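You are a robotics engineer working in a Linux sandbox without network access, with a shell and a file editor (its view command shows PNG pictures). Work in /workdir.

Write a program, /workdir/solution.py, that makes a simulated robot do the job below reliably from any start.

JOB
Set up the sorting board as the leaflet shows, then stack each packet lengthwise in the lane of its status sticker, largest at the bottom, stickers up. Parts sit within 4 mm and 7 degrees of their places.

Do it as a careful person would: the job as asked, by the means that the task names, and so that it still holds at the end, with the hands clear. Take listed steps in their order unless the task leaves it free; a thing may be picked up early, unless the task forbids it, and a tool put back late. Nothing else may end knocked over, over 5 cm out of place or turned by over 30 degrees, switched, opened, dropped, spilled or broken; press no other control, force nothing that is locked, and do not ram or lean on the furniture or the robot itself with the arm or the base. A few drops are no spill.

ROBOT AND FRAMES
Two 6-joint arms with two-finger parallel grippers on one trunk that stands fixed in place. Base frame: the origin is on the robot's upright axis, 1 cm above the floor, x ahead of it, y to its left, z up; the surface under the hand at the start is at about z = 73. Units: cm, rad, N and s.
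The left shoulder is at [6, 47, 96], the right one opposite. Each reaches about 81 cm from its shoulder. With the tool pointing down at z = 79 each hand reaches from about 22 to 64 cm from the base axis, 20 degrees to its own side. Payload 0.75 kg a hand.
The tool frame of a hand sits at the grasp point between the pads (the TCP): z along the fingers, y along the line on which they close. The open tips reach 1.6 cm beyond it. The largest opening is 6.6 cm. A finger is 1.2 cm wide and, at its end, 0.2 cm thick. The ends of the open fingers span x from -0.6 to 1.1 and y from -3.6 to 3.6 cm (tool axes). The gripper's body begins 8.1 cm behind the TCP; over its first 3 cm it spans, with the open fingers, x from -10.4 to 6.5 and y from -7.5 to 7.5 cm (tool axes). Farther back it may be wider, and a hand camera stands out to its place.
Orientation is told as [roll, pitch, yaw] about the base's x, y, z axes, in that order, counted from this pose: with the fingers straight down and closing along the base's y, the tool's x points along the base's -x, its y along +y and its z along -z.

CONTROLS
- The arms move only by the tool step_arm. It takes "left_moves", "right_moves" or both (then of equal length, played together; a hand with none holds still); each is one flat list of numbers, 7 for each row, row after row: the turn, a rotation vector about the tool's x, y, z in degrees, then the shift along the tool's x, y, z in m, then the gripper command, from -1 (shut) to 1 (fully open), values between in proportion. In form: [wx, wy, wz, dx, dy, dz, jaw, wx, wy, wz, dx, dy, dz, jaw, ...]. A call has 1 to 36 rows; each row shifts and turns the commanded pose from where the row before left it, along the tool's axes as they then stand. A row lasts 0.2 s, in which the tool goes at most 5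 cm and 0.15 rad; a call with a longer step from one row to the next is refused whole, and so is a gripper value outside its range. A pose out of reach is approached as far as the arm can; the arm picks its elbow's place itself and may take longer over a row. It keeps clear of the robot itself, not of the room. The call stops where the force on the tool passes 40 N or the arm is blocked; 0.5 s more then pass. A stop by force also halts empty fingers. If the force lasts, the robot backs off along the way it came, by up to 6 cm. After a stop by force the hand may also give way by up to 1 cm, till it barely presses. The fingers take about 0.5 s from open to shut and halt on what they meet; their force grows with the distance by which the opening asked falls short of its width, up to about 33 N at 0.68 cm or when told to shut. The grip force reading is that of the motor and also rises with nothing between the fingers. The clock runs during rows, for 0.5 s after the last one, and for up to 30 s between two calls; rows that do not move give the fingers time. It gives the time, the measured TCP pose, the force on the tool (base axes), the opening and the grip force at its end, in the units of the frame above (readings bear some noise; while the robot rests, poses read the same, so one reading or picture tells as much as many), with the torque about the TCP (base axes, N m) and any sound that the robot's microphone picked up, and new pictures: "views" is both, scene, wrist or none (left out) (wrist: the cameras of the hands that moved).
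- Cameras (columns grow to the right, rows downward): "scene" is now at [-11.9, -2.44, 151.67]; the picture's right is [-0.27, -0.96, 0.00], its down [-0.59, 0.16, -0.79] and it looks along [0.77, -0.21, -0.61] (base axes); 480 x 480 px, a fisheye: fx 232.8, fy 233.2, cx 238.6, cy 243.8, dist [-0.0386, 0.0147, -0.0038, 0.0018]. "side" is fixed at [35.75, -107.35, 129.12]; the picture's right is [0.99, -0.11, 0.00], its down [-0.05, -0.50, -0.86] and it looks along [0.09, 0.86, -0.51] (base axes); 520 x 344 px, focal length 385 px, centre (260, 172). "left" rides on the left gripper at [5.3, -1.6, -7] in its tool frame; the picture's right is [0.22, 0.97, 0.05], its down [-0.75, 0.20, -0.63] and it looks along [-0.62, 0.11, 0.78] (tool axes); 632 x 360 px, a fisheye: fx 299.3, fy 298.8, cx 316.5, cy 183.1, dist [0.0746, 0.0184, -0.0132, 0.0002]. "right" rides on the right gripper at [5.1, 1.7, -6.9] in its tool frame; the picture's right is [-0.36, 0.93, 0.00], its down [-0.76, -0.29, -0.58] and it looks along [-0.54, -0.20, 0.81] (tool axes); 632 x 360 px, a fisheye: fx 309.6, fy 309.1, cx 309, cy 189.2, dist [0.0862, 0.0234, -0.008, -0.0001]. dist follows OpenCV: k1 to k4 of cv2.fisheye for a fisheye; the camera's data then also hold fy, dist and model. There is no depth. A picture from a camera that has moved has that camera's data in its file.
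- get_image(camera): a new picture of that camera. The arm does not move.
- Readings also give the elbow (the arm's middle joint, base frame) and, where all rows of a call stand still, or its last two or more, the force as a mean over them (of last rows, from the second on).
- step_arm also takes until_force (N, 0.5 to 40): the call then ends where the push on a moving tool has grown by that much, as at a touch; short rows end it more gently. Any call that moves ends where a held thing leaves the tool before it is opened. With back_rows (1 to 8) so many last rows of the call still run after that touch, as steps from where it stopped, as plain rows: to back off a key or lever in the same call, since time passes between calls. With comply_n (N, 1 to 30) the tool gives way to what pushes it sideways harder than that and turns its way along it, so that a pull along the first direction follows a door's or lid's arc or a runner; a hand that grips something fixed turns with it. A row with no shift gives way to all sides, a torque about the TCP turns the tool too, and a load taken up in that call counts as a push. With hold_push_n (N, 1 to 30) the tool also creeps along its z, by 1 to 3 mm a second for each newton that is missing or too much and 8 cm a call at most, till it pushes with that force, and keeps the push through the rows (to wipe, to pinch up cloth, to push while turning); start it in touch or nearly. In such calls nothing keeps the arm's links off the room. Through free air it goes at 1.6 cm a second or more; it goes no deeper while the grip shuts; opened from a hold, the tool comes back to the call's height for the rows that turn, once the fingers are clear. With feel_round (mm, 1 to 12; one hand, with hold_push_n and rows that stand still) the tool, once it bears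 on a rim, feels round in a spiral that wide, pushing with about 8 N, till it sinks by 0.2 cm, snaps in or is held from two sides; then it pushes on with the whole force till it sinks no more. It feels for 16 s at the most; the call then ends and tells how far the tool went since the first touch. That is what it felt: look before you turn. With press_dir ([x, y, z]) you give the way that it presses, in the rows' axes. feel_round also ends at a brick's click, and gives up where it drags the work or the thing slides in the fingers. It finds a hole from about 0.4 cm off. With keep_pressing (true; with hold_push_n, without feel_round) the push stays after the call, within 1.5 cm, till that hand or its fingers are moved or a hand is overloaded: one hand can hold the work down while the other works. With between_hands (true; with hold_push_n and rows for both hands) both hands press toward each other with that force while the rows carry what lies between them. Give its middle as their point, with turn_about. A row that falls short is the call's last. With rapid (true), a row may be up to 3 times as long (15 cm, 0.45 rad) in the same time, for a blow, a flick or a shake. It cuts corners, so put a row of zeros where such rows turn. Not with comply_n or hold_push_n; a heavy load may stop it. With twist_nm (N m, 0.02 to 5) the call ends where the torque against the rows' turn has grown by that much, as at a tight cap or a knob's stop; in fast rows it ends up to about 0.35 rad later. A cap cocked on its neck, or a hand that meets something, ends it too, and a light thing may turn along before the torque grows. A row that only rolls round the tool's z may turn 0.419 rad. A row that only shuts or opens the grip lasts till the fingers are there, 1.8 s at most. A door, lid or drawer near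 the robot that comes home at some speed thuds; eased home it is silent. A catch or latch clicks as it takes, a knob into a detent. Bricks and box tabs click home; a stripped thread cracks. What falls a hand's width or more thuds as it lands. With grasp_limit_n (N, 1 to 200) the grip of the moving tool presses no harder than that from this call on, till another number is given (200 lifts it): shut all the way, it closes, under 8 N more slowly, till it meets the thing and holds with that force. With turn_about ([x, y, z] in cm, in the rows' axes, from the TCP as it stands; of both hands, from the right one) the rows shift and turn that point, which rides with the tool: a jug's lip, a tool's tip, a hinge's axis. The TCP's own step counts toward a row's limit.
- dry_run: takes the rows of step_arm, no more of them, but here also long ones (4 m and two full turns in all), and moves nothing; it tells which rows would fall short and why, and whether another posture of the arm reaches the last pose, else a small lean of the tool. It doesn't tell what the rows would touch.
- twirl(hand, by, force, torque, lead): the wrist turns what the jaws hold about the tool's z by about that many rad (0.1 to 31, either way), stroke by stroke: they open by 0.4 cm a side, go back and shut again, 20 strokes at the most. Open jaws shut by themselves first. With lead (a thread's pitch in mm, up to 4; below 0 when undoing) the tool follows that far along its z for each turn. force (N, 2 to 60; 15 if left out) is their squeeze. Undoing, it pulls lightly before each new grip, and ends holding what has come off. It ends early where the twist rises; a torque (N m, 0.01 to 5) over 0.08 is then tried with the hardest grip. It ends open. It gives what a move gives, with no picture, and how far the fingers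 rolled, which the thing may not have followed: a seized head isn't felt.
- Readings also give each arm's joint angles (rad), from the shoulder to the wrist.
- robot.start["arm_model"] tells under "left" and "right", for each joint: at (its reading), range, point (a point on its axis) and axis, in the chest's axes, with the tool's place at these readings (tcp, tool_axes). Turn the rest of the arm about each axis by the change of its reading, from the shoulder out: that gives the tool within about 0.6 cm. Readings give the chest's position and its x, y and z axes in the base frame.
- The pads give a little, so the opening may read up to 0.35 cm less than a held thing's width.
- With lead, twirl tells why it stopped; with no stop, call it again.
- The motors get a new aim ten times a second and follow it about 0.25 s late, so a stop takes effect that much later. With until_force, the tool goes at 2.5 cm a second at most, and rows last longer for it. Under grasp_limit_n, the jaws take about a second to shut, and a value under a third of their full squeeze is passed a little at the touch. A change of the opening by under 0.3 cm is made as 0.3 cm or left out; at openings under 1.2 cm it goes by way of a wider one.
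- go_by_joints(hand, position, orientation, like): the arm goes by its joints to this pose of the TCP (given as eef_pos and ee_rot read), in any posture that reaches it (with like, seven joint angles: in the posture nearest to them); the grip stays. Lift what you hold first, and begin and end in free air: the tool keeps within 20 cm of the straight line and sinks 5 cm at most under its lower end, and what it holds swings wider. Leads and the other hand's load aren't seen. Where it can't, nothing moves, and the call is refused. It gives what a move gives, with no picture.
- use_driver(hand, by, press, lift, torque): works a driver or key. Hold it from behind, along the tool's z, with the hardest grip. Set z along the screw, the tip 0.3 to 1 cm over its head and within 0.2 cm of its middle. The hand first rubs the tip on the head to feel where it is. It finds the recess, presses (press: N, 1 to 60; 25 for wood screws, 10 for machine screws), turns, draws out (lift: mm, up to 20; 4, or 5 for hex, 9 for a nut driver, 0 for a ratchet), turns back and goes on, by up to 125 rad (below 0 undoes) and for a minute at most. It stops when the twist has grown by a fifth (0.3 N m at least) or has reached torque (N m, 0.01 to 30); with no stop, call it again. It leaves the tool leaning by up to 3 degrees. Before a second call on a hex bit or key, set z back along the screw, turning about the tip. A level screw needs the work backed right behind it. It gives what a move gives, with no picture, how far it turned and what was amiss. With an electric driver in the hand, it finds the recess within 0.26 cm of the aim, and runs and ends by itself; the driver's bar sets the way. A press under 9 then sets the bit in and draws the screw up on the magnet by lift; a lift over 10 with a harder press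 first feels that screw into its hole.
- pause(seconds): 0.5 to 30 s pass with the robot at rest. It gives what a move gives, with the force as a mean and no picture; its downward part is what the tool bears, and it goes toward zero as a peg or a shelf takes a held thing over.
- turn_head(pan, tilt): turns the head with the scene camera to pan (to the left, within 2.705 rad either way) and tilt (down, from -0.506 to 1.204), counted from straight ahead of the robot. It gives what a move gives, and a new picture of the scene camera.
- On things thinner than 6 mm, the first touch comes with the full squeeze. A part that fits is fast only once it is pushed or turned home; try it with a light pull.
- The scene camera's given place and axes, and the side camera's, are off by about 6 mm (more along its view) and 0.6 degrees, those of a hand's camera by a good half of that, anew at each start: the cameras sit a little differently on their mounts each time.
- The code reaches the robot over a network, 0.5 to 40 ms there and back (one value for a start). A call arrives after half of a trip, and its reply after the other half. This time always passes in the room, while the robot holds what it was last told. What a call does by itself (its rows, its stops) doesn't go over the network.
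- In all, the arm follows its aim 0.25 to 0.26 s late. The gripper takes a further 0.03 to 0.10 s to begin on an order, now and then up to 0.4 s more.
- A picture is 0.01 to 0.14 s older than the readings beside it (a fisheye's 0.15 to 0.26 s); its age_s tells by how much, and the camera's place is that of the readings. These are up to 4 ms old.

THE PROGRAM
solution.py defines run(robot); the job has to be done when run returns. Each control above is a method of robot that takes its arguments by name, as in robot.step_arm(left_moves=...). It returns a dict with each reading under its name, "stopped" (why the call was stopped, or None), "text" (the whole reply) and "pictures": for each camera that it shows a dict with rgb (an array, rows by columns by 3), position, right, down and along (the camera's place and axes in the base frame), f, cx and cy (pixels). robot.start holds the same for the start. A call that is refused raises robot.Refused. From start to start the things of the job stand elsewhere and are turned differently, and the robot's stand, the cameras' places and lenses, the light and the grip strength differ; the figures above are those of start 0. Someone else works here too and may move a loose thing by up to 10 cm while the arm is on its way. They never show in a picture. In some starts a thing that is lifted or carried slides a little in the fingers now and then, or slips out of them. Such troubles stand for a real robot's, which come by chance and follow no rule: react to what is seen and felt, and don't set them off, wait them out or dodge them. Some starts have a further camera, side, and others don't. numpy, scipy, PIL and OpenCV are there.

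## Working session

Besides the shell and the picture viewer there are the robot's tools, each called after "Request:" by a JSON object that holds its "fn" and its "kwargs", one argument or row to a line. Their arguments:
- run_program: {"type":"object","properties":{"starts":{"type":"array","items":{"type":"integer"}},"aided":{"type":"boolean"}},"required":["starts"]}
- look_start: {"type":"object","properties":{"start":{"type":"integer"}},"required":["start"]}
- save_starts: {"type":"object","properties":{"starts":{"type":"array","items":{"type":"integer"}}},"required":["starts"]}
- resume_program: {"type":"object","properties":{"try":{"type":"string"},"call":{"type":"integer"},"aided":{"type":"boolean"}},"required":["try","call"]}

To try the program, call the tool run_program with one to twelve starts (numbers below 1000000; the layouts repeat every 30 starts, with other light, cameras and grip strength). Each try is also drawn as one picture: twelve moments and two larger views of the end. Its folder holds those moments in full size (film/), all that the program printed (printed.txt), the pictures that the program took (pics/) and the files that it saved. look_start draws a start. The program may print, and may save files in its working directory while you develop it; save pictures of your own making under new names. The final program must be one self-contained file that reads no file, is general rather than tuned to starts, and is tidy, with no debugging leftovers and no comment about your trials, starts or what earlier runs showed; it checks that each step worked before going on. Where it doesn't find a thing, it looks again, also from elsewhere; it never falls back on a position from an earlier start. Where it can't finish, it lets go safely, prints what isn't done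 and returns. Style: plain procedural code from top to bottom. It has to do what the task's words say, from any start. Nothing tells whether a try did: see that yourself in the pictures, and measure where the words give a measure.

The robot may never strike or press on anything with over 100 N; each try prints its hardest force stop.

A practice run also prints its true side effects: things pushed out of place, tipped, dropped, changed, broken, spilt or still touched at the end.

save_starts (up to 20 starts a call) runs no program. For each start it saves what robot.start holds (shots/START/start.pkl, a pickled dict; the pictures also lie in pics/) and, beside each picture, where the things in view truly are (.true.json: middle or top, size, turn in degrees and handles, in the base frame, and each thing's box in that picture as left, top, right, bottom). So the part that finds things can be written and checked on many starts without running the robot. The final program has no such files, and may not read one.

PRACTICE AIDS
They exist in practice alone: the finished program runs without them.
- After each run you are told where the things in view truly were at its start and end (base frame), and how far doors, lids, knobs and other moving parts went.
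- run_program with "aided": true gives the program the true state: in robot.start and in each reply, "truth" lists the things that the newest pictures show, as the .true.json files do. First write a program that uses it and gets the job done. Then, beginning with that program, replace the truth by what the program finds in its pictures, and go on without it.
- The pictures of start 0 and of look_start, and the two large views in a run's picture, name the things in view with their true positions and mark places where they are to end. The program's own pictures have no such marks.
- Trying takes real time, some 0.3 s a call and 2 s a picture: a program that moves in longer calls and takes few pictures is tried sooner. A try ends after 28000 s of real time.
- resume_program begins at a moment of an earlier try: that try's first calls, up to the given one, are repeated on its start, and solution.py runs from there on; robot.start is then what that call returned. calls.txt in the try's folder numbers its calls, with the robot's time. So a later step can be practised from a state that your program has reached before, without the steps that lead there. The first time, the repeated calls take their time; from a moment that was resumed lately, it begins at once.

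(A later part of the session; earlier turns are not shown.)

```bash
cd /workdir && cat src/40_motion.py src/50_calibrate.py
```

```text
# ---------------------------------------------------------------- moving

HOVER = 6.0


def read_pose(world, hand):
    reading = world["reading"]
    return pose(reading[hand + "_eef_pos"],
                Rotation.from_euler("xyz", reading[hand + "_ee_rot"]).as_matrix() @ FINGERS_DOWN)


def make_arm(world, hand):
    lens = make_view(world["reading"]["pictures"][hand])
    camera = inverse(read_pose(world, hand)) @ lens["T"]
    return {"hand": hand, "offsets": np.zeros(6), "mounted": camera, "camera": camera, "lens": lens,
            "aim": read_pose(world, hand), "aim_known": False, "jaw": WIDE, "held": None, "grip": None, "width": 0,
            "white": np.ones(3), "miss": np.zeros(6)}


def partner(world, arm):
    return world["arms"][OTHER[arm["hand"]]]


def joints(world, arm):
    return solve(arm["hand"], read_pose(world, arm["hand"])) + arm["offsets"]


def tool(world, arm):
    return chain(arm["hand"], joints(world, arm))[0]


def opening(world, arm):
    return world["reading"][arm["hand"] + "_opening"]


def is_borne(world, arm):
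    """Whether something pushes the hand up by more than the joints' friction can explain."""
    return world["reading"][arm["hand"] + "_wrist_force"][2] > 7.5


def reset_aim(world, arm):
    """In free air: gives the arm a known commanded pose, where it stands."""
    q = joints(world, arm) - arm["offsets"]
    aim = chain(arm["hand"], q - lag(q, 0))[0]
    angles = Rotation.from_matrix(aim[:3, :3] @ FINGERS_DOWN).as_euler("xyz")
    try:
        world["reading"] = world["robot"].go_by_joints(
            hand=arm["hand"], position=aim[:3, 3].tolist(), orientation=angles.tolist(),
            like=list(world["reading"][arm["hand"] + "_joint angles"]))
    except world["robot"].Refused:
        return
    arm.update(aim=aim, aim_known=not world["reading"]["stopped"])


def play(world, arm, aims, rest=0, **options):
    """Sends commanded poses as rows, which count in tenths of a millimetre. Tells whether they ran to their end."""
    hand, jaw, rows = arm["hand"], float(np.clip(2 * arm["jaw"] / WIDE - 1, -1, 1)), []
    for aim in aims:
        first, whole = arm["aim"], twist_between(arm["aim"], aim)
        count = int(max(np.linalg.norm(whole[:3]) / 4.8, np.linalg.norm(whole[3:]) / 0.145)) + 1
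        for i in range(1, count + 1):
            step = inverse(arm["aim"]) @ twisted(first, whole * i / count)
            degrees, shift = np.round(turn_of(step) / DEG, 2), np.round(step[:3, 3], 2)
            rows.append([*degrees.tolist(), *(shift / 100).tolist(), jaw])
            arm["aim"] = arm["aim"] @ pose(shift, turn(degrees * DEG))
    rows += [[0, 0, 0, 0, 0, 0, jaw]] * rest
    for i in range(0, len(rows), 36):
        world["reading"] = world["robot"].step_arm(**{hand + "_moves": sum(rows[i:i + 36], [])}, **options)
        if world["reading"]["stopped"]:
            arm["aim"], arm["aim_known"] = read_pose(world, hand), False
            return False
    return True


def follow(world, arm, path, free=True):
    """Moves through true joint angles, aiming ahead of each joint by its friction. Tells whether it got there.

    In free air, what each joint then misses corrects the next moves.
    """
    before, aims, direction = joints(world, arm) - arm["offsets"], [], np.zeros(6)
    standing = solve(arm["hand"], arm["aim"]) - before
    for q in np.array(path) - arm["offsets"]:
        moving = np.abs(q - before) > 0.0008
        direction = np.where(moving, np.sign(q - before), direction)
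        lead = -lag(q, direction) - arm["miss"]
        if not aims and len(path) > 1:
            aims.append(before + 0.2 * standing + 0.8 * lead)
        aims.append(q + lead)
        before = np.where(moving, q, before)
    if not play(world, arm, [chain(arm["hand"], q)[0] for q in aims], 1):
        return False
    if free:
        if is_borne(world, arm) and tool(world, arm)[2, 3] > chain(arm["hand"], path[-1])[0][2, 3] + 0.3:
            return False
        arm["miss"] += 0.3 * np.abs(direction) * np.clip(joints(world, arm) - path[-1], -0.012, 0.012)
    return True


def straight(arm, first, last, step):
    whole = twist_between(first, last)
    count = int(max(np.linalg.norm(whole[:3]), 20 * np.linalg.norm(whole[3:])) / step) + 1
    path = solve(arm["hand"], np.array([twisted(first, whole * (i + 1) / count) for i in range(count)]))
    return list(np.clip(path, JOINT_LOW - 0.08 + arm["offsets"], JOINT_HIGH + 0.015 + arm["offsets"]))


def glide(world, arm, goals, step, free=True):
    """Moves in straight lines through tool poses, in rows of about that length."""
    stops = [tool(world, arm), *goals]
    return follow(world, arm, [q for a, b in zip(stops, goals) for q in straight(arm, a, b, step)], free)


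def settle(world, arm, goal, points, tolerance, tries=6):
    """Nudges the joints until points of the tool lie within a tolerance (x, y, z) of their goal.

    The tolerance widens with each try. The shoulder, which sticks most, rests unless it is needed.
    """
    for attempt in range(tries + 1):
        q = joints(world, arm)
        T, pivots, axes = chain(arm["hand"], q)
        error = (apply(goal, points) - apply(T, points)) / tolerance
        if np.abs(error).max() < 1 + 0.04 * attempt ** 2 or attempt == tries:
            return np.abs(error).max() < 2.5
        rate = (np.cross(axes[:, None], apply(T, points) - pivots[:, None]) / tolerance).reshape(6, -1)
        for _ in range(2):
            nudge = np.linalg.solve(rate @ rate.T + np.eye(6) / 0.012 ** 2, rate @ error.ravel())
            rate[1] *= abs(nudge[1]) > 0.0025
        if not follow(world, arm, [q + nudge]):
            return False


def set_jaws(world, arm, width, **options):
    arm["jaw"] = width
    return play(world, arm, [], 2, **options)


def load_pieces(world, arm, width):
    """The gripper with what it holds, in the tool's frame."""
    boxes = placed(arm["held"]["boxes"], arm["grip"], world["scale"]) if arm["held"] else []
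    return np.concatenate([gripper_pieces(arm, width)] + [corners(b)[None] for b in boxes])


def link_boxes(hand, q):
    """The upper arm and the forearm."""
    points, boxes = chain(hand, q)[1], []
    for a, b in ((points[1], points[2]), (points[2], points[4])):
        along, across = unit(b - a), unit(np.cross(Z, points[4] - points[1]))
        boxes.append((pose((a + b) / 2, np.c_[along, across, np.cross(along, across)]), np.array([38.0, 10, 10])))
    return boxes


def arm_boxes(world, arm):
    """The room that an arm takes, with its load."""
    load = placed(arm["held"]["boxes"], arm["grip"], world["scale"]) if arm["held"] else []
    return (placed(gripper_boxes(arm, opening(world, arm)) + load, tool(world, arm), 1)
            + link_boxes(arm["hand"], joints(world, arm)))


def room_for(world, arm, postures, width):
    """For each posture, the least gap between the hand and anything else, or between the two arms."""
    hand, other = arm["hand"], arm_boxes(world, partner(world, arm))
    poses = np.array([chain(hand, q)[0] for q in postures])
    forearms = np.array([corners(link_boxes(hand, q)[1]) for q in postures])
    return np.minimum(clearances(load_pieces(world, arm, width), poses, obstacles(world, arm["held"]) + other),
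                      gaps(forearms, other).min(1))


def kit_boxes(world, without=None):
    boxes = placed(BOARD_BOXES, world["board"], world["scale"]) + world["leaflet"]
    for part in world["parts"]:
        if part is not without and part["T"] is not None:
            boxes += placed(part["boxes"], part["T"], world["scale"])
    return boxes


def table_height(world):
    return world["board"][2, 3] - PLATE * world["scale"]


def obstacles(world, without=None):
    """The kit, the signs' racks, the table and the robot's own platform."""
    clutter = 0 if world["surveyed"] else 8
    return (kit_boxes(world, without) + world["racks"]
            + [block(10, 120, -120, 120, 60, table_height(world) + clutter), block(-30, 17, -62, 62, 70, 85)])


def route(world, arm, goal):
    """A path in the joints to the goal, raised no more than it needs to be, and whether it keeps clear."""
    hand, first, last = arm["hand"], joints(world, arm), solve(arm["hand"], goal)
    options = []
    for rise, fold in ((0, 0), (0.05, 0), (0.1, 0), (0.16, 0), (0.25, 0), (0.35, 0.15), (0.55, 0.3), (0.8, 0.6)):
        stops = [first, last]
        if rise:
            stops[1:1] = [q + [0, -rise, fold, 0, min(rise - fold, 2.05 - q[4]), 0] for q in stops]
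        path = [first]
        for a, b in zip(stops, stops[1:]):
            poses = [chain(hand, a + (b - a) * s)[0] for s in np.linspace(0, 1, 5)]
            steps = np.array([twist_between(A, B) for A, B in zip(poses, poses[1:])])
            count = int(np.maximum(np.linalg.norm(steps[:, :3], axis=1) / 2.2,
                                   np.linalg.norm(steps[:, 3:], axis=1) / 0.09).sum()) + 2
            path += [a + (b - a) * s * s * (3 - 2 * s) for s in np.arange(1, count + 1) / count]
        clear = room_for(world, arm, path, max(opening(world, arm), arm["jaw"]))
        options.append((clear.min(), -rise, path[1:]))
        if clear.min() > min(1.8, clear[0] - 0.15, clear[-1] - 0.15):
            return path[1:], True
    room, _, path = max(options, key=lambda option: option[:2])
    return path, room > 1


def travel(world, arm, goal):
    if not arm["aim_known"]:
        reset_aim(world, arm)
    return follow(world, arm, route(world, arm, goal)[0])


def park(world, arm):
    goal = pose((32, 62 * SIDE[arm["hand"]], 104), FINGERS_DOWN)
    if np.linalg.norm(tool(world, arm)[:3, 3] - goal[:3, 3]) > 5:
        travel(world, arm, goal)


# ---------------------------------------------------------------- looking and calibrating

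SIGHT = np.array([-0.37, 0, 0.93])


def hand_view(world, arm):
    view = make_view(world["robot"].get_image(camera=arm["hand"])["pictures"][arm["hand"]])
    view.update(hand=arm["hand"], read=joints(world, arm) - arm["offsets"], opening=opening(world, arm),
                paint=paints(view["rgb"], arm["white"]))
    return locate_view(arm, view)


def locate_view(arm, view):
    view["T"], view["free"] = arm["camera"], np.ones_like(view["free"])
    blank_out(view, finger_pieces(view["opening"]), 3)
    view["T"] = chain(arm["hand"], view["read"] + arm["offsets"])[0] @ arm["camera"]
    return view


def head_view(world, pan, tilt):
    world["reading"] = world["robot"].turn_head(pan=pan, tilt=tilt)
    world["reading"] = world["robot"].pause(seconds=0.5)
    return make_view(world["robot"].get_image(camera="scene")["pictures"]["scene"])


def find_board(view):
    """Fits the board in a picture of the head: a bright floor between two dark rails."""
    x, y = np.meshgrid(np.arange(20, 95, 0.5), np.arange(-75, 75, 0.5), indexing="ij")
    grey = np.log(sample(view["rgb"], project(view, np.stack([x, y, 0 * x + 75], -1))).min(-1) + 10)
    a, b = np.meshgrid(np.arange(-20, 20.1, 0.5), np.arange(-26, 26.1, 0.5), indexing="ij")
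    guesses = []
    for yaw in np.arange(-21, 22, 3) * DEG:
        along, across = np.abs(a * np.cos(yaw) + b * np.sin(yaw)), np.abs(b * np.cos(yaw) - a * np.sin(yaw))
        floor, rails = (along < 6.5) & (across < 20), (np.abs(along - 9) < 1) & (across < 21)
        score = cv2.filter2D(grey, -1, floor / floor.sum() - rails / rails.sum())
        i = np.argmax(score)
        guesses.append((score.flat[i], pose((x.flat[i], y.flat[i], 74.5), turn(yaw * Z))))
    guesses.sort(key=lambda guess: -guess[0])
    modes = np.diag([0.8, 1.5, 0, 0, 0, 0.03, 0.035])[[0, 1, 5, 6]]
    fits = [fit_edges([view], BOARD_EDGES, T, 0.985, modes, BOARD_BOXES) for _, T in guesses[:3]]
    return max(fits, key=lambda fit: fit["support"])


def viewpoints(world, arm, targets, distances, count, lean):
    """Free tool poses in reach from which the hand's camera sees one of the targets past the fingers."""
    random, many = world["random"], 12 * count
    angles = random.uniform([-180, -lean, -0.7 * lean], [180, 0.5 * lean, 0.7 * lean], (many, 3))
    axes = Rotation.from_euler("ZYX", angles, degrees=True).as_matrix() @ FINGERS_DOWN
    ahead = arm["camera"][:3, 3] + random.uniform(*distances, (many, 1)) * SIGHT
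    poses = pose(random.choice(targets, many) - np.einsum("nij,nj->ni", axes, ahead), axes)
    poses = poses[reachable(arm, poses, 2)][:2 * count]
    return poses[room_for(world, arm, solve(arm["hand"], poses), WIDE) > 3.5][:count] if len(poses) else poses


def imagined_view(arm, T):
    return {**arm["lens"], "T": T @ arm["camera"]}


def in_order(world, arm, poses):
    """The poses as a short tour."""
    here, left, tour = joints(world, arm), list(poses), []
    while left:
        tour.append(left.pop(np.argmin(np.abs(solve(arm["hand"], np.array(left)) - here) @ [2, 1, 1, 1, 1, 1])))
        here = solve(arm["hand"], tour[-1])
    return tour


def fit_board_in_view(world, view, shift, angle, others=()):
    """Fits the board as if the hand, and not the board, were off by about that much."""
    board = world["board"]
    modes = modes_about(view["T"][:3, 3] + 5 * Z, board[:3, 3], np.diag([shift] * 3 + [angle] * 3))
    return fit_edges([view], BOARD_EDGES, board, world["scale"], modes, BOARD_BOXES, others)


def sighting(view, fit, floor):
    """A fit, kept as a pose relative to the camera with a weight for its errors."""
    spread = np.linalg.inv(fit["information"][:6, :6] / 4 + 1e-3 * np.eye(6))
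    noise = modes_about(view["T"][:3, 3], fit["T"][:3, 3], np.diag(floor))
    axes = np.kron(np.eye(2), view["T"][:3, :3])
    return {"hand": view["hand"], "read": view["read"], "seen": inverse(view["T"]) @ fit["T"], "scale": fit["scale"],
            "weight": np.linalg.cholesky(np.linalg.inv(spread + noise.T @ noise)).T @ axes}


def calibrate(world):
    """Solves for the board's pose and scale, the joints' offsets and the cameras' mounts."""
    spread = np.r_[2, 2, 1, 0.04, 0.03, ([0.012] * 3 + [0.06] * 3 + [0.4] * 3 + [0.005] * 3) * 2]
    first, first_scale = world["first_board"]

    def unpack(mix):
        x = mix * spread
        arms = {hand: (y[:6], twisted(world["arms"][hand]["mounted"], y[6:])) for hand, y in zip(HANDS, (x[5:17], x[17:]))}
        return twisted(first, np.r_[x[:3], 0, 0, x[3]]), first_scale + x[4], arms

    def errors(mix):
        board, scale, arms = unpack(mix)
        out = []
        for s in world["sightings"]:
            offsets, camera = arms[s["hand"]]
            expected = inverse(camera)
            if s["read"] is not None:
                expected = expected @ inverse(chain(s["hand"], s["read"] + offsets)[0]) @ board
                expected[:3, 3] *= s["scale"] / scale
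            out.append(s["weight"] @ twist_between(s["seen"], expected))
        return np.array(out)

    mix = world["calibration"]
    for limit in (30, 8, 3, 3, 3):
        error = errors(mix)
        weight = np.repeat(1 / (1 + (error ** 2).sum(1) / limit ** 2), 6)
        rate = np.array([(errors(mix + 1e-4 * e) - error).ravel() / 1e-4 for e in np.eye(len(mix))])
        mix = mix - np.linalg.solve((rate * weight) @ rate.T + np.eye(len(mix)), (rate * weight) @ error.ravel() + mix)
    world["calibration"] = mix
    world["board"], world["scale"], arms = unpack(mix)
    for hand in HANDS:
        world["arms"][hand]["offsets"], world["arms"][hand]["camera"] = arms[hand]
    return np.linalg.norm(errors(mix), axis=1)


def sight_fingers(world, arm, views):
    """Measures the camera's place in the hand on the open fingers, in the mean of some pictures."""
    mean = {**views[0], "T": arm["camera"], "read": None, "free": np.ones_like(views[0]["free"]),
            "rgb": np.mean([v["rgb"] for v in views], 0, np.float32)}
    fit = fit_edges([mean], finger_edges(WIDE), pose(), 1, 0.4 * np.eye(6)[:3])
    if fit["support"] > 0.6:
        world["sightings"] = [s for s in world["sightings"] if s["hand"] != arm["hand"] or s["read"] is not None]
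        world["sightings"].append(sighting(mean, fit, [0.01] * 3 + [0.001] * 3))
        calibrate(world)
    arm["lens"].update(T=arm["camera"], free=np.ones_like(mean["free"]))
    blank_out(arm["lens"], finger_pieces(WIDE), 6)


def calibrate_arm(world, arm):
    """Looks at the board from postures that differ as much as they can. Gives the views."""
    targets = apply(world["board"], [(-2, y, 0) for y in range(-15, 16, 3)])
    poses = viewpoints(world, arm, targets, (21, 34), 250, 45)
    postures = solve(arm["hand"], poses) * [2.5, 1, 1, 1.5, 1.5, 0.6]
    nearest = np.linalg.norm(postures - np.median(postures, 0), axis=1)
    index, nearest, views, good = nearest.argmin(), np.full(len(poses), np.inf), [], 0
    for _ in range(16):
        travel(world, arm, poses[index])
        views.append(hand_view(world, arm))
        if good < 2:
            sight_fingers(world, arm, views)
        view = locate_view(arm, views[-1])
        fit = fit_board_in_view(world, view, *((0.4, 0.02) if good > 2 else (0.9, 0.055)))
        if fit["support"] > 0.55 and fit["count"] > 150:
            world["sightings"].append(sighting(view, fit, [0.02] * 3 + [0.001] * 3))
            misfit = calibrate(world)
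            good = sum(m < 5 for m, s in zip(misfit, world["sightings"]) if s["hand"] == arm["hand"]) - 1
        if good >= 9:
            break
        nearest = np.minimum(nearest, np.linalg.norm(postures - postures[index], axis=1))
        index = nearest.argmax()
    sight_fingers(world, arm, views)
    return views if good >= 5 else []


def balance_white(world, arm, views):
    """Takes the board's floor for white, and reads the views' paints anew."""
    floor = apply(world["board"], [(x, y, 0) for x in range(-6, 7, 2) for y in range(-18, 17, 2)])
    seen = [sample(view["rgb"], project(view, floor))[in_sight(view, project(view, floor))] for view in views]
    arm["white"] = np.median(np.concatenate(seen), 0)
    for view in views:
        view["paint"] = paints(view["rgb"], arm["white"])


def survey(world, arm, spots, times, most):
    """Takes pictures until the hand's camera has seen each spot that many times."""
    poses, sees = viewpoints(world, arm, spots, (27, 40), 300, 30), []
    for T in poses:
        view = imagined_view(arm, T)
        ray = view["T"][:3, 3] - spots
        sees.append(in_sight(view, project(view, spots), 10) & (unit(ray)[:, 2] > 0.6))
    wanted, chosen, fresh = np.full(len(spots), float(times)), [], np.ones(len(poses))
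    while len(poses) and len(chosen) < most and (np.dot(sees, wanted) * fresh).max() > 0.01 * len(spots):
        index = np.argmax(np.dot(sees, wanted ** 2) * fresh)
        chosen.append(poses[index])
        wanted = np.maximum(wanted - sees[index], 0)
        fresh *= np.linalg.norm((poses - poses[index])[:, :3] @ arm["camera"][:, 3], axis=1) > 7
    views = []
    for T in in_order(world, arm, chosen):
        travel(world, arm, T)
        views.append(hand_view(world, arm))
    return views


def table_spots(world):
    return apply(world["board"], [(x, y, 2) for x in range(-30, 25, 3) for y in range(-57, 58, 3)
                                  if abs(y) > 20 or x < 10])


def survey_table(world):
    spots, views = table_spots(world), []
    for hand, arm in world["arms"].items():
        park(world, world["arms"][OTHER[hand]])
        views += survey(world, arm, spots[spots[:, 1] * SIDE[hand] > -2], 4, 12)
    return views


def get_bearings(world):
    """Finds the board and calibrates both arms on it. Gives the views, or none if that failed."""
    for arm in world["arms"].values():
        park(world, arm)
    for pan, tilt in ((0, 0.9), (0.3, 0.8), (-0.3, 1.0)):
        fit = find_board(head_view(world, pan, tilt))
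        if fit["support"] > 0.4:
            break
    else:
        return []
    world["board"], world["scale"] = world["first_board"] = fit["T"], fit["scale"]
    world["leaflet"], views = placed(LEAFLET_BOXES, leaflet_behind(fit["T"] @ pose(-2.5 * X)), 1.3), []
    for arm in sorted(world["arms"].values(), key=lambda arm: -SIDE[arm["hand"]] * fit["T"][1, 3]):
        taken = [locate_view(arm, view) for view in calibrate_arm(world, arm)]
        if not taken:
            return []
        balance_white(world, arm, taken)
        views += taken
        park(world, arm)
    return [locate_view(world["arms"][view["hand"]], view) for view in views]


def make_world(robot):
    world = {"robot": robot, "reading": robot.start, "board": pose((55, 0, 75)), "scale": 1.0, "parts": make_parts(),
             "leaflet": [], "racks": [], "table": None, "order": None, "surveyed": False, "sightings": [],
             "calibration": np.zeros(29), "random": np.random.default_rng(1)}
    world["arms"] = {hand: make_arm(world, hand) for hand in HANDS}
    return world
```

```bash
cd /workdir && cat src/60_find.py src/62_leaflet.py src/64_stock.py src/66_watch.py
```

```text
# ---------------------------------------------------------------- finding parts

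CELL = 0.5
# A paint, a range of its hue in degrees, and the least depth of colour in that range.
HUES = ((BROWN, -85, -36, 0.17), (0, -108, -81, 0.26), (0, -108, -73.5, 0.52), (0, -108, -66, 0.9),
        (1, 100, 181, 0.28), (2, -178, -112, 0.26), (3, -30, 35, 0.33), (3, -40, 0, 0.44), (3, -49, 0, 0.58))


def paints(rgb, white):
    """The paint of each pixel, by its hue: an index into COLOURS, PLAIN or BROWN."""
    r, g, b = np.moveaxis(np.log(cv2.GaussianBlur(rgb, (0, 0), 0.8) * (white.mean() / white) + 8), -1, 0)
    hue, depth = np.arctan2(b - g, r - g) / DEG, np.hypot(r - g, b - g)
    out = np.full(hue.shape, PLAIN, np.uint8)
    for paint, low, high, least in HUES:
        out[(hue > low) & (hue < high) & (depth > least)] = paint
    return out


def gather_evidence(views, low, high):
    """For each cell of a block of space: the share of views that show each paint there, and the
    strength and doubled direction of the level edges on which the views agree."""
    x, y, levels = (np.arange(a, b, CELL) for a, b in zip(low, high))
    floor = np.stack(np.meshgrid(x, y, [0.0], indexing="ij"), -1)[:, :, 0]
    fine = (3 * len(y), 3 * len(x))
    votes = np.zeros((len(levels), len(x), len(y), 8), np.float32)
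    relief = np.zeros((len(levels),) + fine[::-1], np.float32)
    for view in views:
        grey = np.log(view["rgb"].mean(2, np.float32) + 15)
        detail = np.tanh((cv2.GaussianBlur(grey, (0, 0), 0.8) - cv2.GaussianBlur(grey, (0, 0), 2.5)) / 0.05)
        for i, z in enumerate(levels):
            ray = view["T"][:3, 3] - floor - z * Z
            pixels = project(view, floor + z * Z).astype(np.float32)
            weight = np.float32(in_sight(view, pixels) * np.clip(unit(ray)[..., 2] - 0.45, 0, 0.35))
            votes[i] += np.eye(8, dtype=np.float32)[cv2.remap(view["paint"], pixels, None, 0)] * weight[..., None]
            relief[i] += (cv2.remap(detail, cv2.resize(pixels, fine), None, cv2.INTER_LINEAR)
                          * cv2.resize(cv2.erode(weight, None), fine))
    for i in range(len(levels)):
        total = votes[i].sum(-1) + 0.1
        votes[i] /= total[..., None]
        dx, dy = np.gradient(cv2.GaussianBlur(relief[i] / cv2.resize(total + 0.3, fine), (0, 0), 0.7))
        tensor = cv2.GaussianBlur(np.dstack([dy * dy - dx * dx, -2 * dx * dy, dx * dx + dy * dy]), (0, 0), 1.5)
        votes[i, ..., 6:] = (tensor[..., :2] / (tensor[..., 2:] + 0.08 ** 2))[1::3, 1::3]
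    return {"low": np.array(low), "cells": np.ascontiguousarray(votes.transpose(1, 2, 0, 3))}


def likeness(evidence, part, axes, places):
    """How well the evidence agrees with the part in each of many poses."""
    cells, edges, skin = evidence["cells"], part["edges"][::len(part["edges"]) // 70], part["skin"]

    def cells_of(rows):
        spots = np.tensordot(axes, rows[:, :3] * evidence["scale"], (2, 1)) + (places - evidence["low"])[..., None]
        return 8 * np.ravel_multi_index(np.moveaxis((spots / CELL + 0.5).astype(int), 1, 0), cells.shape[:3], "clip")

    index, (u, v) = cells_of(edges), np.moveaxis(np.tensordot(axes[:, :2], edges[:, 3:6], (2, 1)), 1, 0)
    score = (cells.take(index + 6) * (u * u - v * v) + cells.take(index + 7) * 2 * u * v).mean(1)
    if not part["colour"]:
        return score
    upward = np.maximum(axes[:, 2] @ skin[:, 3:6].T, part["kind"] == "sign")
    weight = skin[:, 7] * np.maximum(upward + 0.4 * (skin[:, 7] > 0), 0)
    agreement = (cells.take(cells_of(skin) + skin[:, 6].astype(int)) * weight).sum(1)
    return 0.6 * score + agreement / np.maximum(weight, 0).sum(1)


def resting(world, part, axes):
    """How high the part's origin lies above its lowest corner, for one or many orientations."""
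    points = np.concatenate([corners(box) for box in part["boxes"]]) * world["scale"]
    return -(axes[..., 2, :] @ points.T).min(-1)


def guess_poses(world, evidence, part, rests, rough):
    """Likely poses, best first: on the table, or (rough) also tilted and on top of other things."""
    random, cells, count = world["random"], evidence["cells"], 4000 if part["colour"] and not rough else 20000
    skin = part["skin"]
    rows = skin[(skin[:, 7] > 0) & (skin[:, 6] != PLAIN)] if part["colour"] else part["edges"]
    floor = table_height(world) + RACK_PLATE * (part["kind"] == "sign") / 2
    axes = Rotation.from_euler("z", random.uniform(-np.pi, np.pi, count)).as_matrix() @ random.choice(rests, count)
    tilts = random.normal(size=(count, 3)) * [1, 1, 0] * rough * random.choice([0, 0.2, 0.5], (count, 1))
    axes = Rotation.from_rotvec(tilts).as_matrix() @ axes
    upward = axes[:, 2] @ rows[:, 3:6].T * (part["kind"] == "packet")
    anchor = rows[(upward + 0.3 * random.random(upward.shape)).argmax(1)]
    lever = np.einsum("nij,nj->ni", axes, anchor[:, :3] * world["scale"])
    channel = anchor[:, 6].astype(int) if part["colour"] else np.full(count, 6)
    places = np.zeros((count, 3))
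    for c in np.unique(channel):
        chance = (evidence["open"] * (cells[..., c] if c < 6 else np.linalg.norm(cells[..., 6:], axis=-1)) ** 4).ravel()
        picks = np.searchsorted(np.cumsum(chance, dtype=float)[:-1], random.random((channel == c).sum()) * chance.sum())
        places[channel == c] = evidence["low"] + CELL * np.transpose(np.unravel_index(picks, cells.shape[:3]))
    places -= lever
    for stride, keep in ((1.0, 60), (0.7, 40), (0.5, 30), (0.3, 20), (0.2, 20), (0, 12)):
        lowest = floor + resting(world, part, axes)
        places[:, 2] = np.maximum(places[:, 2], lowest) if rough else lowest
        score = likeness(evidence, part, axes, places)
        best = distinct_best(score, np.c_[places, axes[..., 1] * (part["kind"] == "packet"), 2 * axes[..., 2]], 1.3, keep)
        if not stride:
            return [(score[i], pose(places[i], axes[i])) for i in best]
        noise = random.normal(size=(len(best), 40, 6)) * stride * [1, 1, rough, 0.15 * rough, 0.15 * rough, 0.15]
        noise[:, 0] = 0
        places = np.repeat(places[best], 40, 0) + noise[..., :3].reshape(-1, 3)
        axes = Rotation.from_rotvec(noise[..., 3:].reshape(-1, 3)).as_matrix() @ np.repeat(axes[best], 40, 0)


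def paint_match(world, views, part, T, others):
    """The share of the part's visible skin that shows the right paint."""
    skin, right, seen = part["skin"][part["skin"][:, 7] > 0], 0, 1e-6
    points = apply(T, skin[:, :3] * world["scale"])
    for view in views:
        pixels, eye = project(view, points), view["T"][:3, 3]
        facing = (unit(eye - points) * (skin[:, 3:6] @ T[:3, :3].T)).sum(1)
        weight = skin[:, 7] * np.maximum(facing - 0.1, 0) * in_sight(view, pixels) * ~hidden(eye, points, others)
        right += weight @ (sample(view["paint"], pixels, cv2.INTER_NEAREST) == skin[:, 6])
        seen += weight.sum()
    return right / seen


def best_views(world, views, part, T, others, count=6):
    def worth(view):
        _, points, _, _, _ = edges_in_view(view, part["edges"][::5], T, world["scale"], part["opaque"], others)
        return len(points) / np.linalg.norm(view["T"][:3, 3] - T[:3, 3]) ** 1.5

    return sorted(views, key=worth, reverse=True)[:count]


def screens(world, part, T):
    """The opaque boxes that may hide some of a part in this pose."""
    boxes = placed(BOARD_BOXES[1:], world["board"], world["scale"])
    for other in world["parts"]:
        if other is not part and other["T"] is not None:
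            boxes += placed(other["opaque"], other["T"], world["scale"])
    near = gaps(apply(T, CORNERS * 2 * part["size"])[None], boxes)[0] < 12
    return [box for box, keep in zip(boxes, near) if keep]


def fit_part(world, views, part, T, modes):
    """Fits a part's edges about a pose; "score" tells how well its edges and its paints agree."""
    others = screens(world, part, T)
    views = best_views(world, views, part, T, others)
    fit = fit_edges(views, part["edges"], T, world["scale"], modes, part["opaque"], others)
    fit["paint"] = paint_match(world, views, part, fit["T"], others) if part["colour"] else 0.85
    fit["score"] = fit["support"] * max(fit["paint"], fit["support"] - 0.1) * (fit["count"] > 25)
    return fit


def print_match(world, views, part, T):
    """Positive where a sign in this pose shows print on its upper part and a blank strip at its foot."""
    y, z = (grid.ravel() for grid in np.meshgrid(np.arange(-2.4, 2.5, 0.2), np.arange(0.5, 5.4, 0.2)))
    total, others = 0.0, screens(world, part, T)
    for view in views:
        eye = view["T"][:3, 3]
        facing = unit(eye - T[:3, 3]) @ T[:3, 0]
        points = apply(T, np.c_[0 * y + np.sign(facing) * SIGN_SIZE[0] / 2, y, z] * world["scale"])
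        seen = in_sight(view, project(view, points)) & ~hidden(eye, points, others)
        if seen.mean() > 0.5:
            light = sample(view["rgb"], project(view, points[seen])).max(1) + 1
            ink = np.clip(1 - light / np.percentile(light, 70), 0, 0.3)
            total += facing ** 2 * np.mean((ink - ink.mean()) * np.where(z[seen] > 2.1, 1, -1))
    return total


def fit_any_way(world, views, part, T, modes):
    """Like fit_part, for a part that may be turned so that its outline looks much the same."""
    middle = part["size"][2] * world["scale"] / 2 * Z
    ways = [T] if part["kind"] == "divider" else [T, T @ HALF_TURN]
    if part["kind"] == "sign":
        ways = [max((T @ about(middle, turn(k * np.pi / 2 * X)) for k in range(4)),
                    key=lambda way: print_match(world, views, part, way))]
    return max((fit_part(world, views, part, way, modes) for way in ways), key=lambda fit: fit["score"])


def is_vacant(world, part, T):
    core = apply(T, (CORNERS + Z / 2) * part["size"] * world["scale"])
    return gaps(core[None], kit_boxes(world, part)).min() > -0.9


def mark_open(world, evidence):
    """Notes which cells lie off all the things that are known."""
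    shape = evidence["cells"].shape[:3]
    evidence.update(scale=world["scale"], open=np.ones(shape, bool))
    for box in kit_boxes(world):
        span = (corners((box[0], box[1] + 1.2)) - evidence["low"]) / CELL
        window = tuple(slice(*np.clip([int(a), int(b) + 2], 0, n)) for a, b, n in zip(span.min(0), span.max(0), shape))
        spots = evidence["low"] + CELL * np.moveaxis(np.mgrid[window], 0, -1)
        evidence["open"][window] &= (np.abs(apply(inverse(box[0]), spots)) > box[1] / 2 + [0.6, 0.6, 0.3]).any(-1)


def find_part(world, views, evidence, part, fallen=False):
    """The best fit of a part in the evidence, or None."""
    mark_open(world, evidence)
    guesses = guess_poses(world, evidence, part, part["rests"] if fallen else part["rests"][:1], fallen)
    guesses = [guess for guess in guesses if is_vacant(world, part, guess[1])]
    tilt = 0.08 if fallen else 0.004
    modes = np.diag([0.3, 0.3, 0.2 + tilt, tilt, tilt, 0.07])
    fits = [fit_part(world, views, part, T, modes)
            for score, T in guesses[:4 + 2 * fallen] if score > max(0.2, 0.75 * guesses[0][0])]
    if fallen:
        fits = [fit_any_way(world, views, part, fit["T"], modes) for fit in fits]
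    return max((fit for fit in fits if fit["paint"] > 0.3), key=lambda fit: fit["score"], default=None)


# ---------------------------------------------------------------- the leaflet
# Its frame lies in the middle of its lower edge, with x up the sheet and z out of it. The plan
# is its dark picture of the finished board from above.

LEAFLET_SIZE, LEAFLET_LEAN = (28.3, 39.8), 30 * DEG
PLAN_MIDDLE, PLAN_SIZE, PLAN_LANES = np.array([6.0, -14.3, 0]), (3.95, 8.55), (2.95, 0.95, -1.05, -3.05)
LEAFLET_BOXES = [block(0, LEAFLET_SIZE[0], -LEAFLET_SIZE[1] / 2, LEAFLET_SIZE[1] / 2, -12, 0.2)]


def leaflet_edges():
    sheet = np.concatenate(outline(LEAFLET_SIZE[0] / 2, -LEAFLET_SIZE[1] / 2, LEAFLET_SIZE[1] / 2, 0, 1))[::3]
    plan = np.concatenate(outline(PLAN_SIZE[0] / 2, -PLAN_SIZE[1] / 2, PLAN_SIZE[1] / 2, 0, -1))
    sheet[:, 0] += LEAFLET_SIZE[0] / 2
    plan[:, :3] += PLAN_MIDDLE
    return np.r_[sheet, plan]


def leaflet_behind(board):
    return board @ pose((12, 0, 0.5 - PLATE), turn((LEAFLET_LEAN - np.pi / 2) * Y))


def read_plan(view, sheet):
    """Looks for the plan near a plane. Gives its place in that plane and the lanes' colours, or None."""
    spots = np.stack(np.meshgrid(np.arange(-2, 14, 0.1), np.arange(-32, 4, 0.1), [0], indexing="ij"), -1)[:, :, 0]
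    pixels = project(view, apply(sheet, spots))
    shown = in_sight(view, pixels).astype(np.float32)
    grey = np.log(sample(view["rgb"], pixels).mean(-1) + 15)
    inner, outer = [(round(10 * PLAN_SIZE[1]) + rim, round(10 * PLAN_SIZE[0]) + rim) for rim in (0, 12)]
    darkness = (cv2.blur(grey, outer) - cv2.blur(grey, inner)) * (cv2.blur(shown, outer) > 0.99)
    middle = spots[np.unravel_index(darkness.argmax(), darkness.shape)]
    patch = np.array([(x, y, 0) for x in np.linspace(-0.9, 0, 7) for y in np.linspace(-0.45, 0.45, 9)])
    seen = sample(view["paint"], project(view, apply(sheet, [middle + y * Y + patch for y in PLAN_LANES])), 0)
    shares = (seen[..., None] == np.arange(len(COLOURS))).mean(1) + 0.3 * (seen == BROWN).mean(1)[:, None] * [1, 0, 0, 0]
    if darkness.max() > 0.15 and shares.max(1).min() > 0.1 and len(set(shares.argmax(1))) == len(COLOURS):
        return middle, tuple(COLOURS[i] for i in shares.argmax(1))
    return None


def read_leaflet(world, views):
    """Reads the order of the lanes and fits the leaflet's pose. Tells whether two views or more agreed."""
    sheet = leaflet_behind(world["board"])
    facing = [(unit(view["T"][:3, 3] - apply(sheet, PLAN_MIDDLE)) @ sheet[:3, 2], view) for view in views]
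    views = [view for cosine, view in sorted(facing, key=lambda pair: -pair[0]) if cosine > 0.45]
    readings = [reading for reading in (read_plan(view, sheet) for view in views) if reading]
    orders = [order for _, order in readings]
    order = max(orders, key=orders.count, default=None)
    if orders.count(order) < max(2, 0.7 * len(orders)):
        return False
    guess = sheet @ pose(np.median([middle - PLAN_MIDDLE for middle, _ in readings[:3]], 0) * Y)
    fit = fit_edges(views[:10], leaflet_edges(), guess, 1.0, np.diag([1.2, 1.0, 0.1, 0, 0.01, 0.07, 0.025]))
    world["order"] = order
    if fit["support"] > 0.5:
        world["leaflet"] = placed(LEAFLET_BOXES, fit["T"], fit["scale"])
    return True


# ---------------------------------------------------------------- taking stock

RACK_BOXES = [block(-3, 3, -6.5, 6.5, -RACK_PLATE, 0), block(-1.9, 1.9, -4.6, 4.6, 0, 1.0)]


def table_evidence(world, views):
    middle, height = world["board"][:3, 3], table_height(world)
    return gather_evidence(views, (middle[0] - 35, middle[1] - 58, height), (middle[0] + 28, middle[1] + 58, height + 6.7))


def take_stock(world):
    """Calibrates, reads the leaflet and finds the parts. Tells whether the work can begin."""
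    views = get_bearings(world)
    if not views:
        return False
    views += survey_table(world)
    if not read_leaflet(world, views):
        return False
    evidence = table_evidence(world, views)
    for part in world["parts"]:
        fit = find_part(world, views, evidence, part)
        if fit and fit["score"] > 0.25:
            part["T"] = fit["T"]
    world["surveyed"] = True
    note_table(world)
    assign_seats(world)
    return True


def note_table(world):
    """The table spans at least the things that stand on it, and each sign stands on a rack."""
    feet = np.concatenate([corners(box) for box in kit_boxes(world) if box is not world["leaflet"][0]])
    world["table"] = cv2.convexHull(feet[:, :2].astype(np.float32))
    for part in world["parts"]:
        if part["kind"] == "sign" and part["T"] is not None and part["T"][2, 2] > 0.9:
            world["racks"] += placed(RACK_BOXES, part["T"], world["scale"])


def assign_seats(world):
    """Gives each part its pose on the board and its step: dividers, signs, then packets by size."""
    scale, lengthwise, stacks = world["scale"], turn(-np.pi / 2 * Z), dict.fromkeys(COLOURS, 0.0)
    dividers = [part for part in world["parts"] if part["kind"] == "divider"]
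    for part, y in zip(sorted(dividers, key=lambda part: 0 if part["T"] is None else -part["T"][1, 3]), SLOTS):
        part.update(seat=pose(scale * y * Y, lengthwise), step=0)
    for colour, y in zip(world["order"], LANES):
        for part in [part for part in world["parts"] if part["colour"] == colour]:
            if part["kind"] == "sign":
                part.update(seat=pose(scale * (POCKET_X * X + y * Y)), step=1)
            else:
                part.update(seat=pose(scale * (y * Y + stacks[colour] * Z), lengthwise),
                            step=2 + list(PACKETS).index(part["name"].split()[0]))
                stacks[colour] += part["size"][2]


def ways_round(part, T):
    """Signs and dividers may sit either way round."""
    return [T] if part["kind"] == "packet" else [T, T @ HALF_TURN]


def middle_of(world, part):
    return apply(part["T"], part["size"][2] * world["scale"] / 2 * Z)


def is_near_seat(world, part, distance, angle=5.5 * DEG):
    if part["T"] is None:
        return False
    middle = pose(part["size"][2] * world["scale"] / 2 * Z)
    twists = [twist_between(way @ middle, part["T"] @ middle) for way in ways_round(part, world["board"] @ part["seat"])]
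    return any(np.linalg.norm(t[:3] * [1, 1, 0.6]) < distance and np.linalg.norm(t[3:]) < angle for t in twists)


def is_seated(world, part):
    """A part that was accepted counts as seated until it is clearly out of place."""
    return is_near_seat(world, part, 0.35 if part["accepted"] else 0.22)


# ---------------------------------------------------------------- keeping track of the parts

GOOD_FIT, SURE_FIT = 0.25, 0.33
LYING_STILL, DISTURBED = np.diag([0.2, 0.2, 0.06, 0.005, 0.005, 0.03]), np.diag([0.6, 0.6, 0.5, 0.08, 0.08, 0.1])


def make_way(world, arm):
    park(world, partner(world, arm))


def go_to_see(world, arm, part, T):
    """Brings a free hand's camera to where it measures the part in this pose best. Tells whether it could."""
    other = partner(world, arm)
    boxes = screens(world, part, T) + placed(gripper_boxes(other, opening(world, other)), tool(world, other), 1)

    def worth(place):
        view = imagined_view(arm, place)
        _, points, _, normal, _ = edges_in_view(view, part["edges"][::2], T, world["scale"], part["opaque"], boxes)
        motion = np.einsum("nmk,nk->nm", flow(view, points, T[:3, 3], np.diag([0.1] * 3 + [0.02] * 3 + [0])), normal)
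        broadside = abs(unit(view["T"][:3, 3] - T[:3, 3]) @ T[:3, 0])
        return np.linalg.slogdet(motion.T @ motion + np.eye(7))[1] + 20 * min(broadside, 0.6)

    poses = viewpoints(world, arm, T[None, :3, 3], (18, 42), 100, 55)
    lowered = placed(arm_boxes(world, other), pose(-HOVER * Z), 1)
    poses, arm["jaw"] = poses[clearances(gripper_pieces(arm, WIDE), poses, lowered) > 3.5], WIDE
    for place in sorted(poses, key=worth, reverse=True)[:8]:
        if route(world, arm, place)[1]:
            return travel(world, arm, place)
    return False


def confirm(world, views, part, modes=LYING_STILL, least=GOOD_FIT):
    """Measures a part about the pose where it is thought to be. Tells whether it is there."""
    fit = fit_part(world, views, part, part["T"], modes)
    if fit["score"] > least:
        part["T"] = fit["T"]
    return fit["score"] > least


def lying_on(world, part, T):
    """The other parts that are in or over the room which a part takes in this pose, the highest first."""
    points = np.concatenate([corners(box) for box in placed(part["boxes"], T, world["scale"])])
    core = apply(T, (CORNERS * np.maximum(part["size"] - 0.8, 0.1) + part["size"] * Z / 2) * world["scale"])
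    rooms = np.array([core + lift * Z for lift in (0.4, 2.5, 5, 7.5)])
    others = [other for other in world["parts"] if other is not part and other["T"] is not None
              and middle_of(world, other)[2] > points[:, 2].min()
              and gaps(rooms, placed(other["boxes"], other["T"], world["scale"])).min() < 0]
    return sorted(others, key=lambda other: -middle_of(world, other)[2])


def review(world, views, part):
    """Measures a part again in views that must show it. It is lost if they don't, unless it bears another."""
    covered = any(middle_of(world, other)[2] > middle_of(world, part)[2] + 2
                  for other in lying_on(world, part, part["T"]))
    if not (confirm(world, views, part) or covered or confirm(world, views, part, DISTURBED, SURE_FIT)):
        part["T"], part["lost_at"] = None, part["T"][:3, 3]


def find_lost(world, views, low, high):
    """Looks for the lost parts in a region, standing on the table or lying in any way."""
    lost = [part for part in world["parts"] if part["T"] is None]
    if not lost:
        return
    evidence = gather_evidence(views, (*low[:2], table_height(world)), (*high[:2], table_height(world) + 15))
    for part in lost:
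        fits = [(fit["score"] - least, fit["T"]) for fit, least in
                ((find_part(world, views, evidence, part), GOOD_FIT),
                 (find_part(world, views, evidence, part, True), SURE_FIT)) if fit and fit["score"] > least]
        part["T"] = max(fits, key=lambda fit: fit[0], default=(0, None))[1]


def look_over(world, spots, most):
    """Surveys spots with the hand on their side, checks the parts among them and looks for the lost ones."""
    views, world["surveyed"] = [], False
    for hand, arm in world["arms"].items():
        own = spots[:, 1] * SIDE[hand] > -4
        if own.mean() > 0.3:
            make_way(world, arm)
            arm["jaw"] = WIDE
            views += survey(world, arm, spots[own | (own.mean() > 0.7)], 4, most)
    world["surveyed"] = True
    known = [part for part in world["parts"] if part["T"] is not None]
    for part in sorted(known, key=lambda part: -middle_of(world, part)[2]):
        if np.linalg.norm((spots - middle_of(world, part))[:, :2], axis=1).min() < 2.5:
            review(world, views, part)
    find_lost(world, views, spots.min(0) - 7, spots.max(0) + 7)


def look_around(world, place):
    steps = range(-12, 13, 3)
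    look_over(world, np.array([(place[0] + x, place[1] + y, table_height(world) + 3) for x in steps for y in steps]), 6)


def search(world, part):
    """Looks for a lost part near where it was, then over the whole table."""
    if part["lost_at"] is not None:
        look_around(world, part["lost_at"])
    for side in (1, -1):
        if part["T"] is None:
            look_over(world, table_spots(world)[table_spots(world)[:, 1] * side > -3], 12)
```

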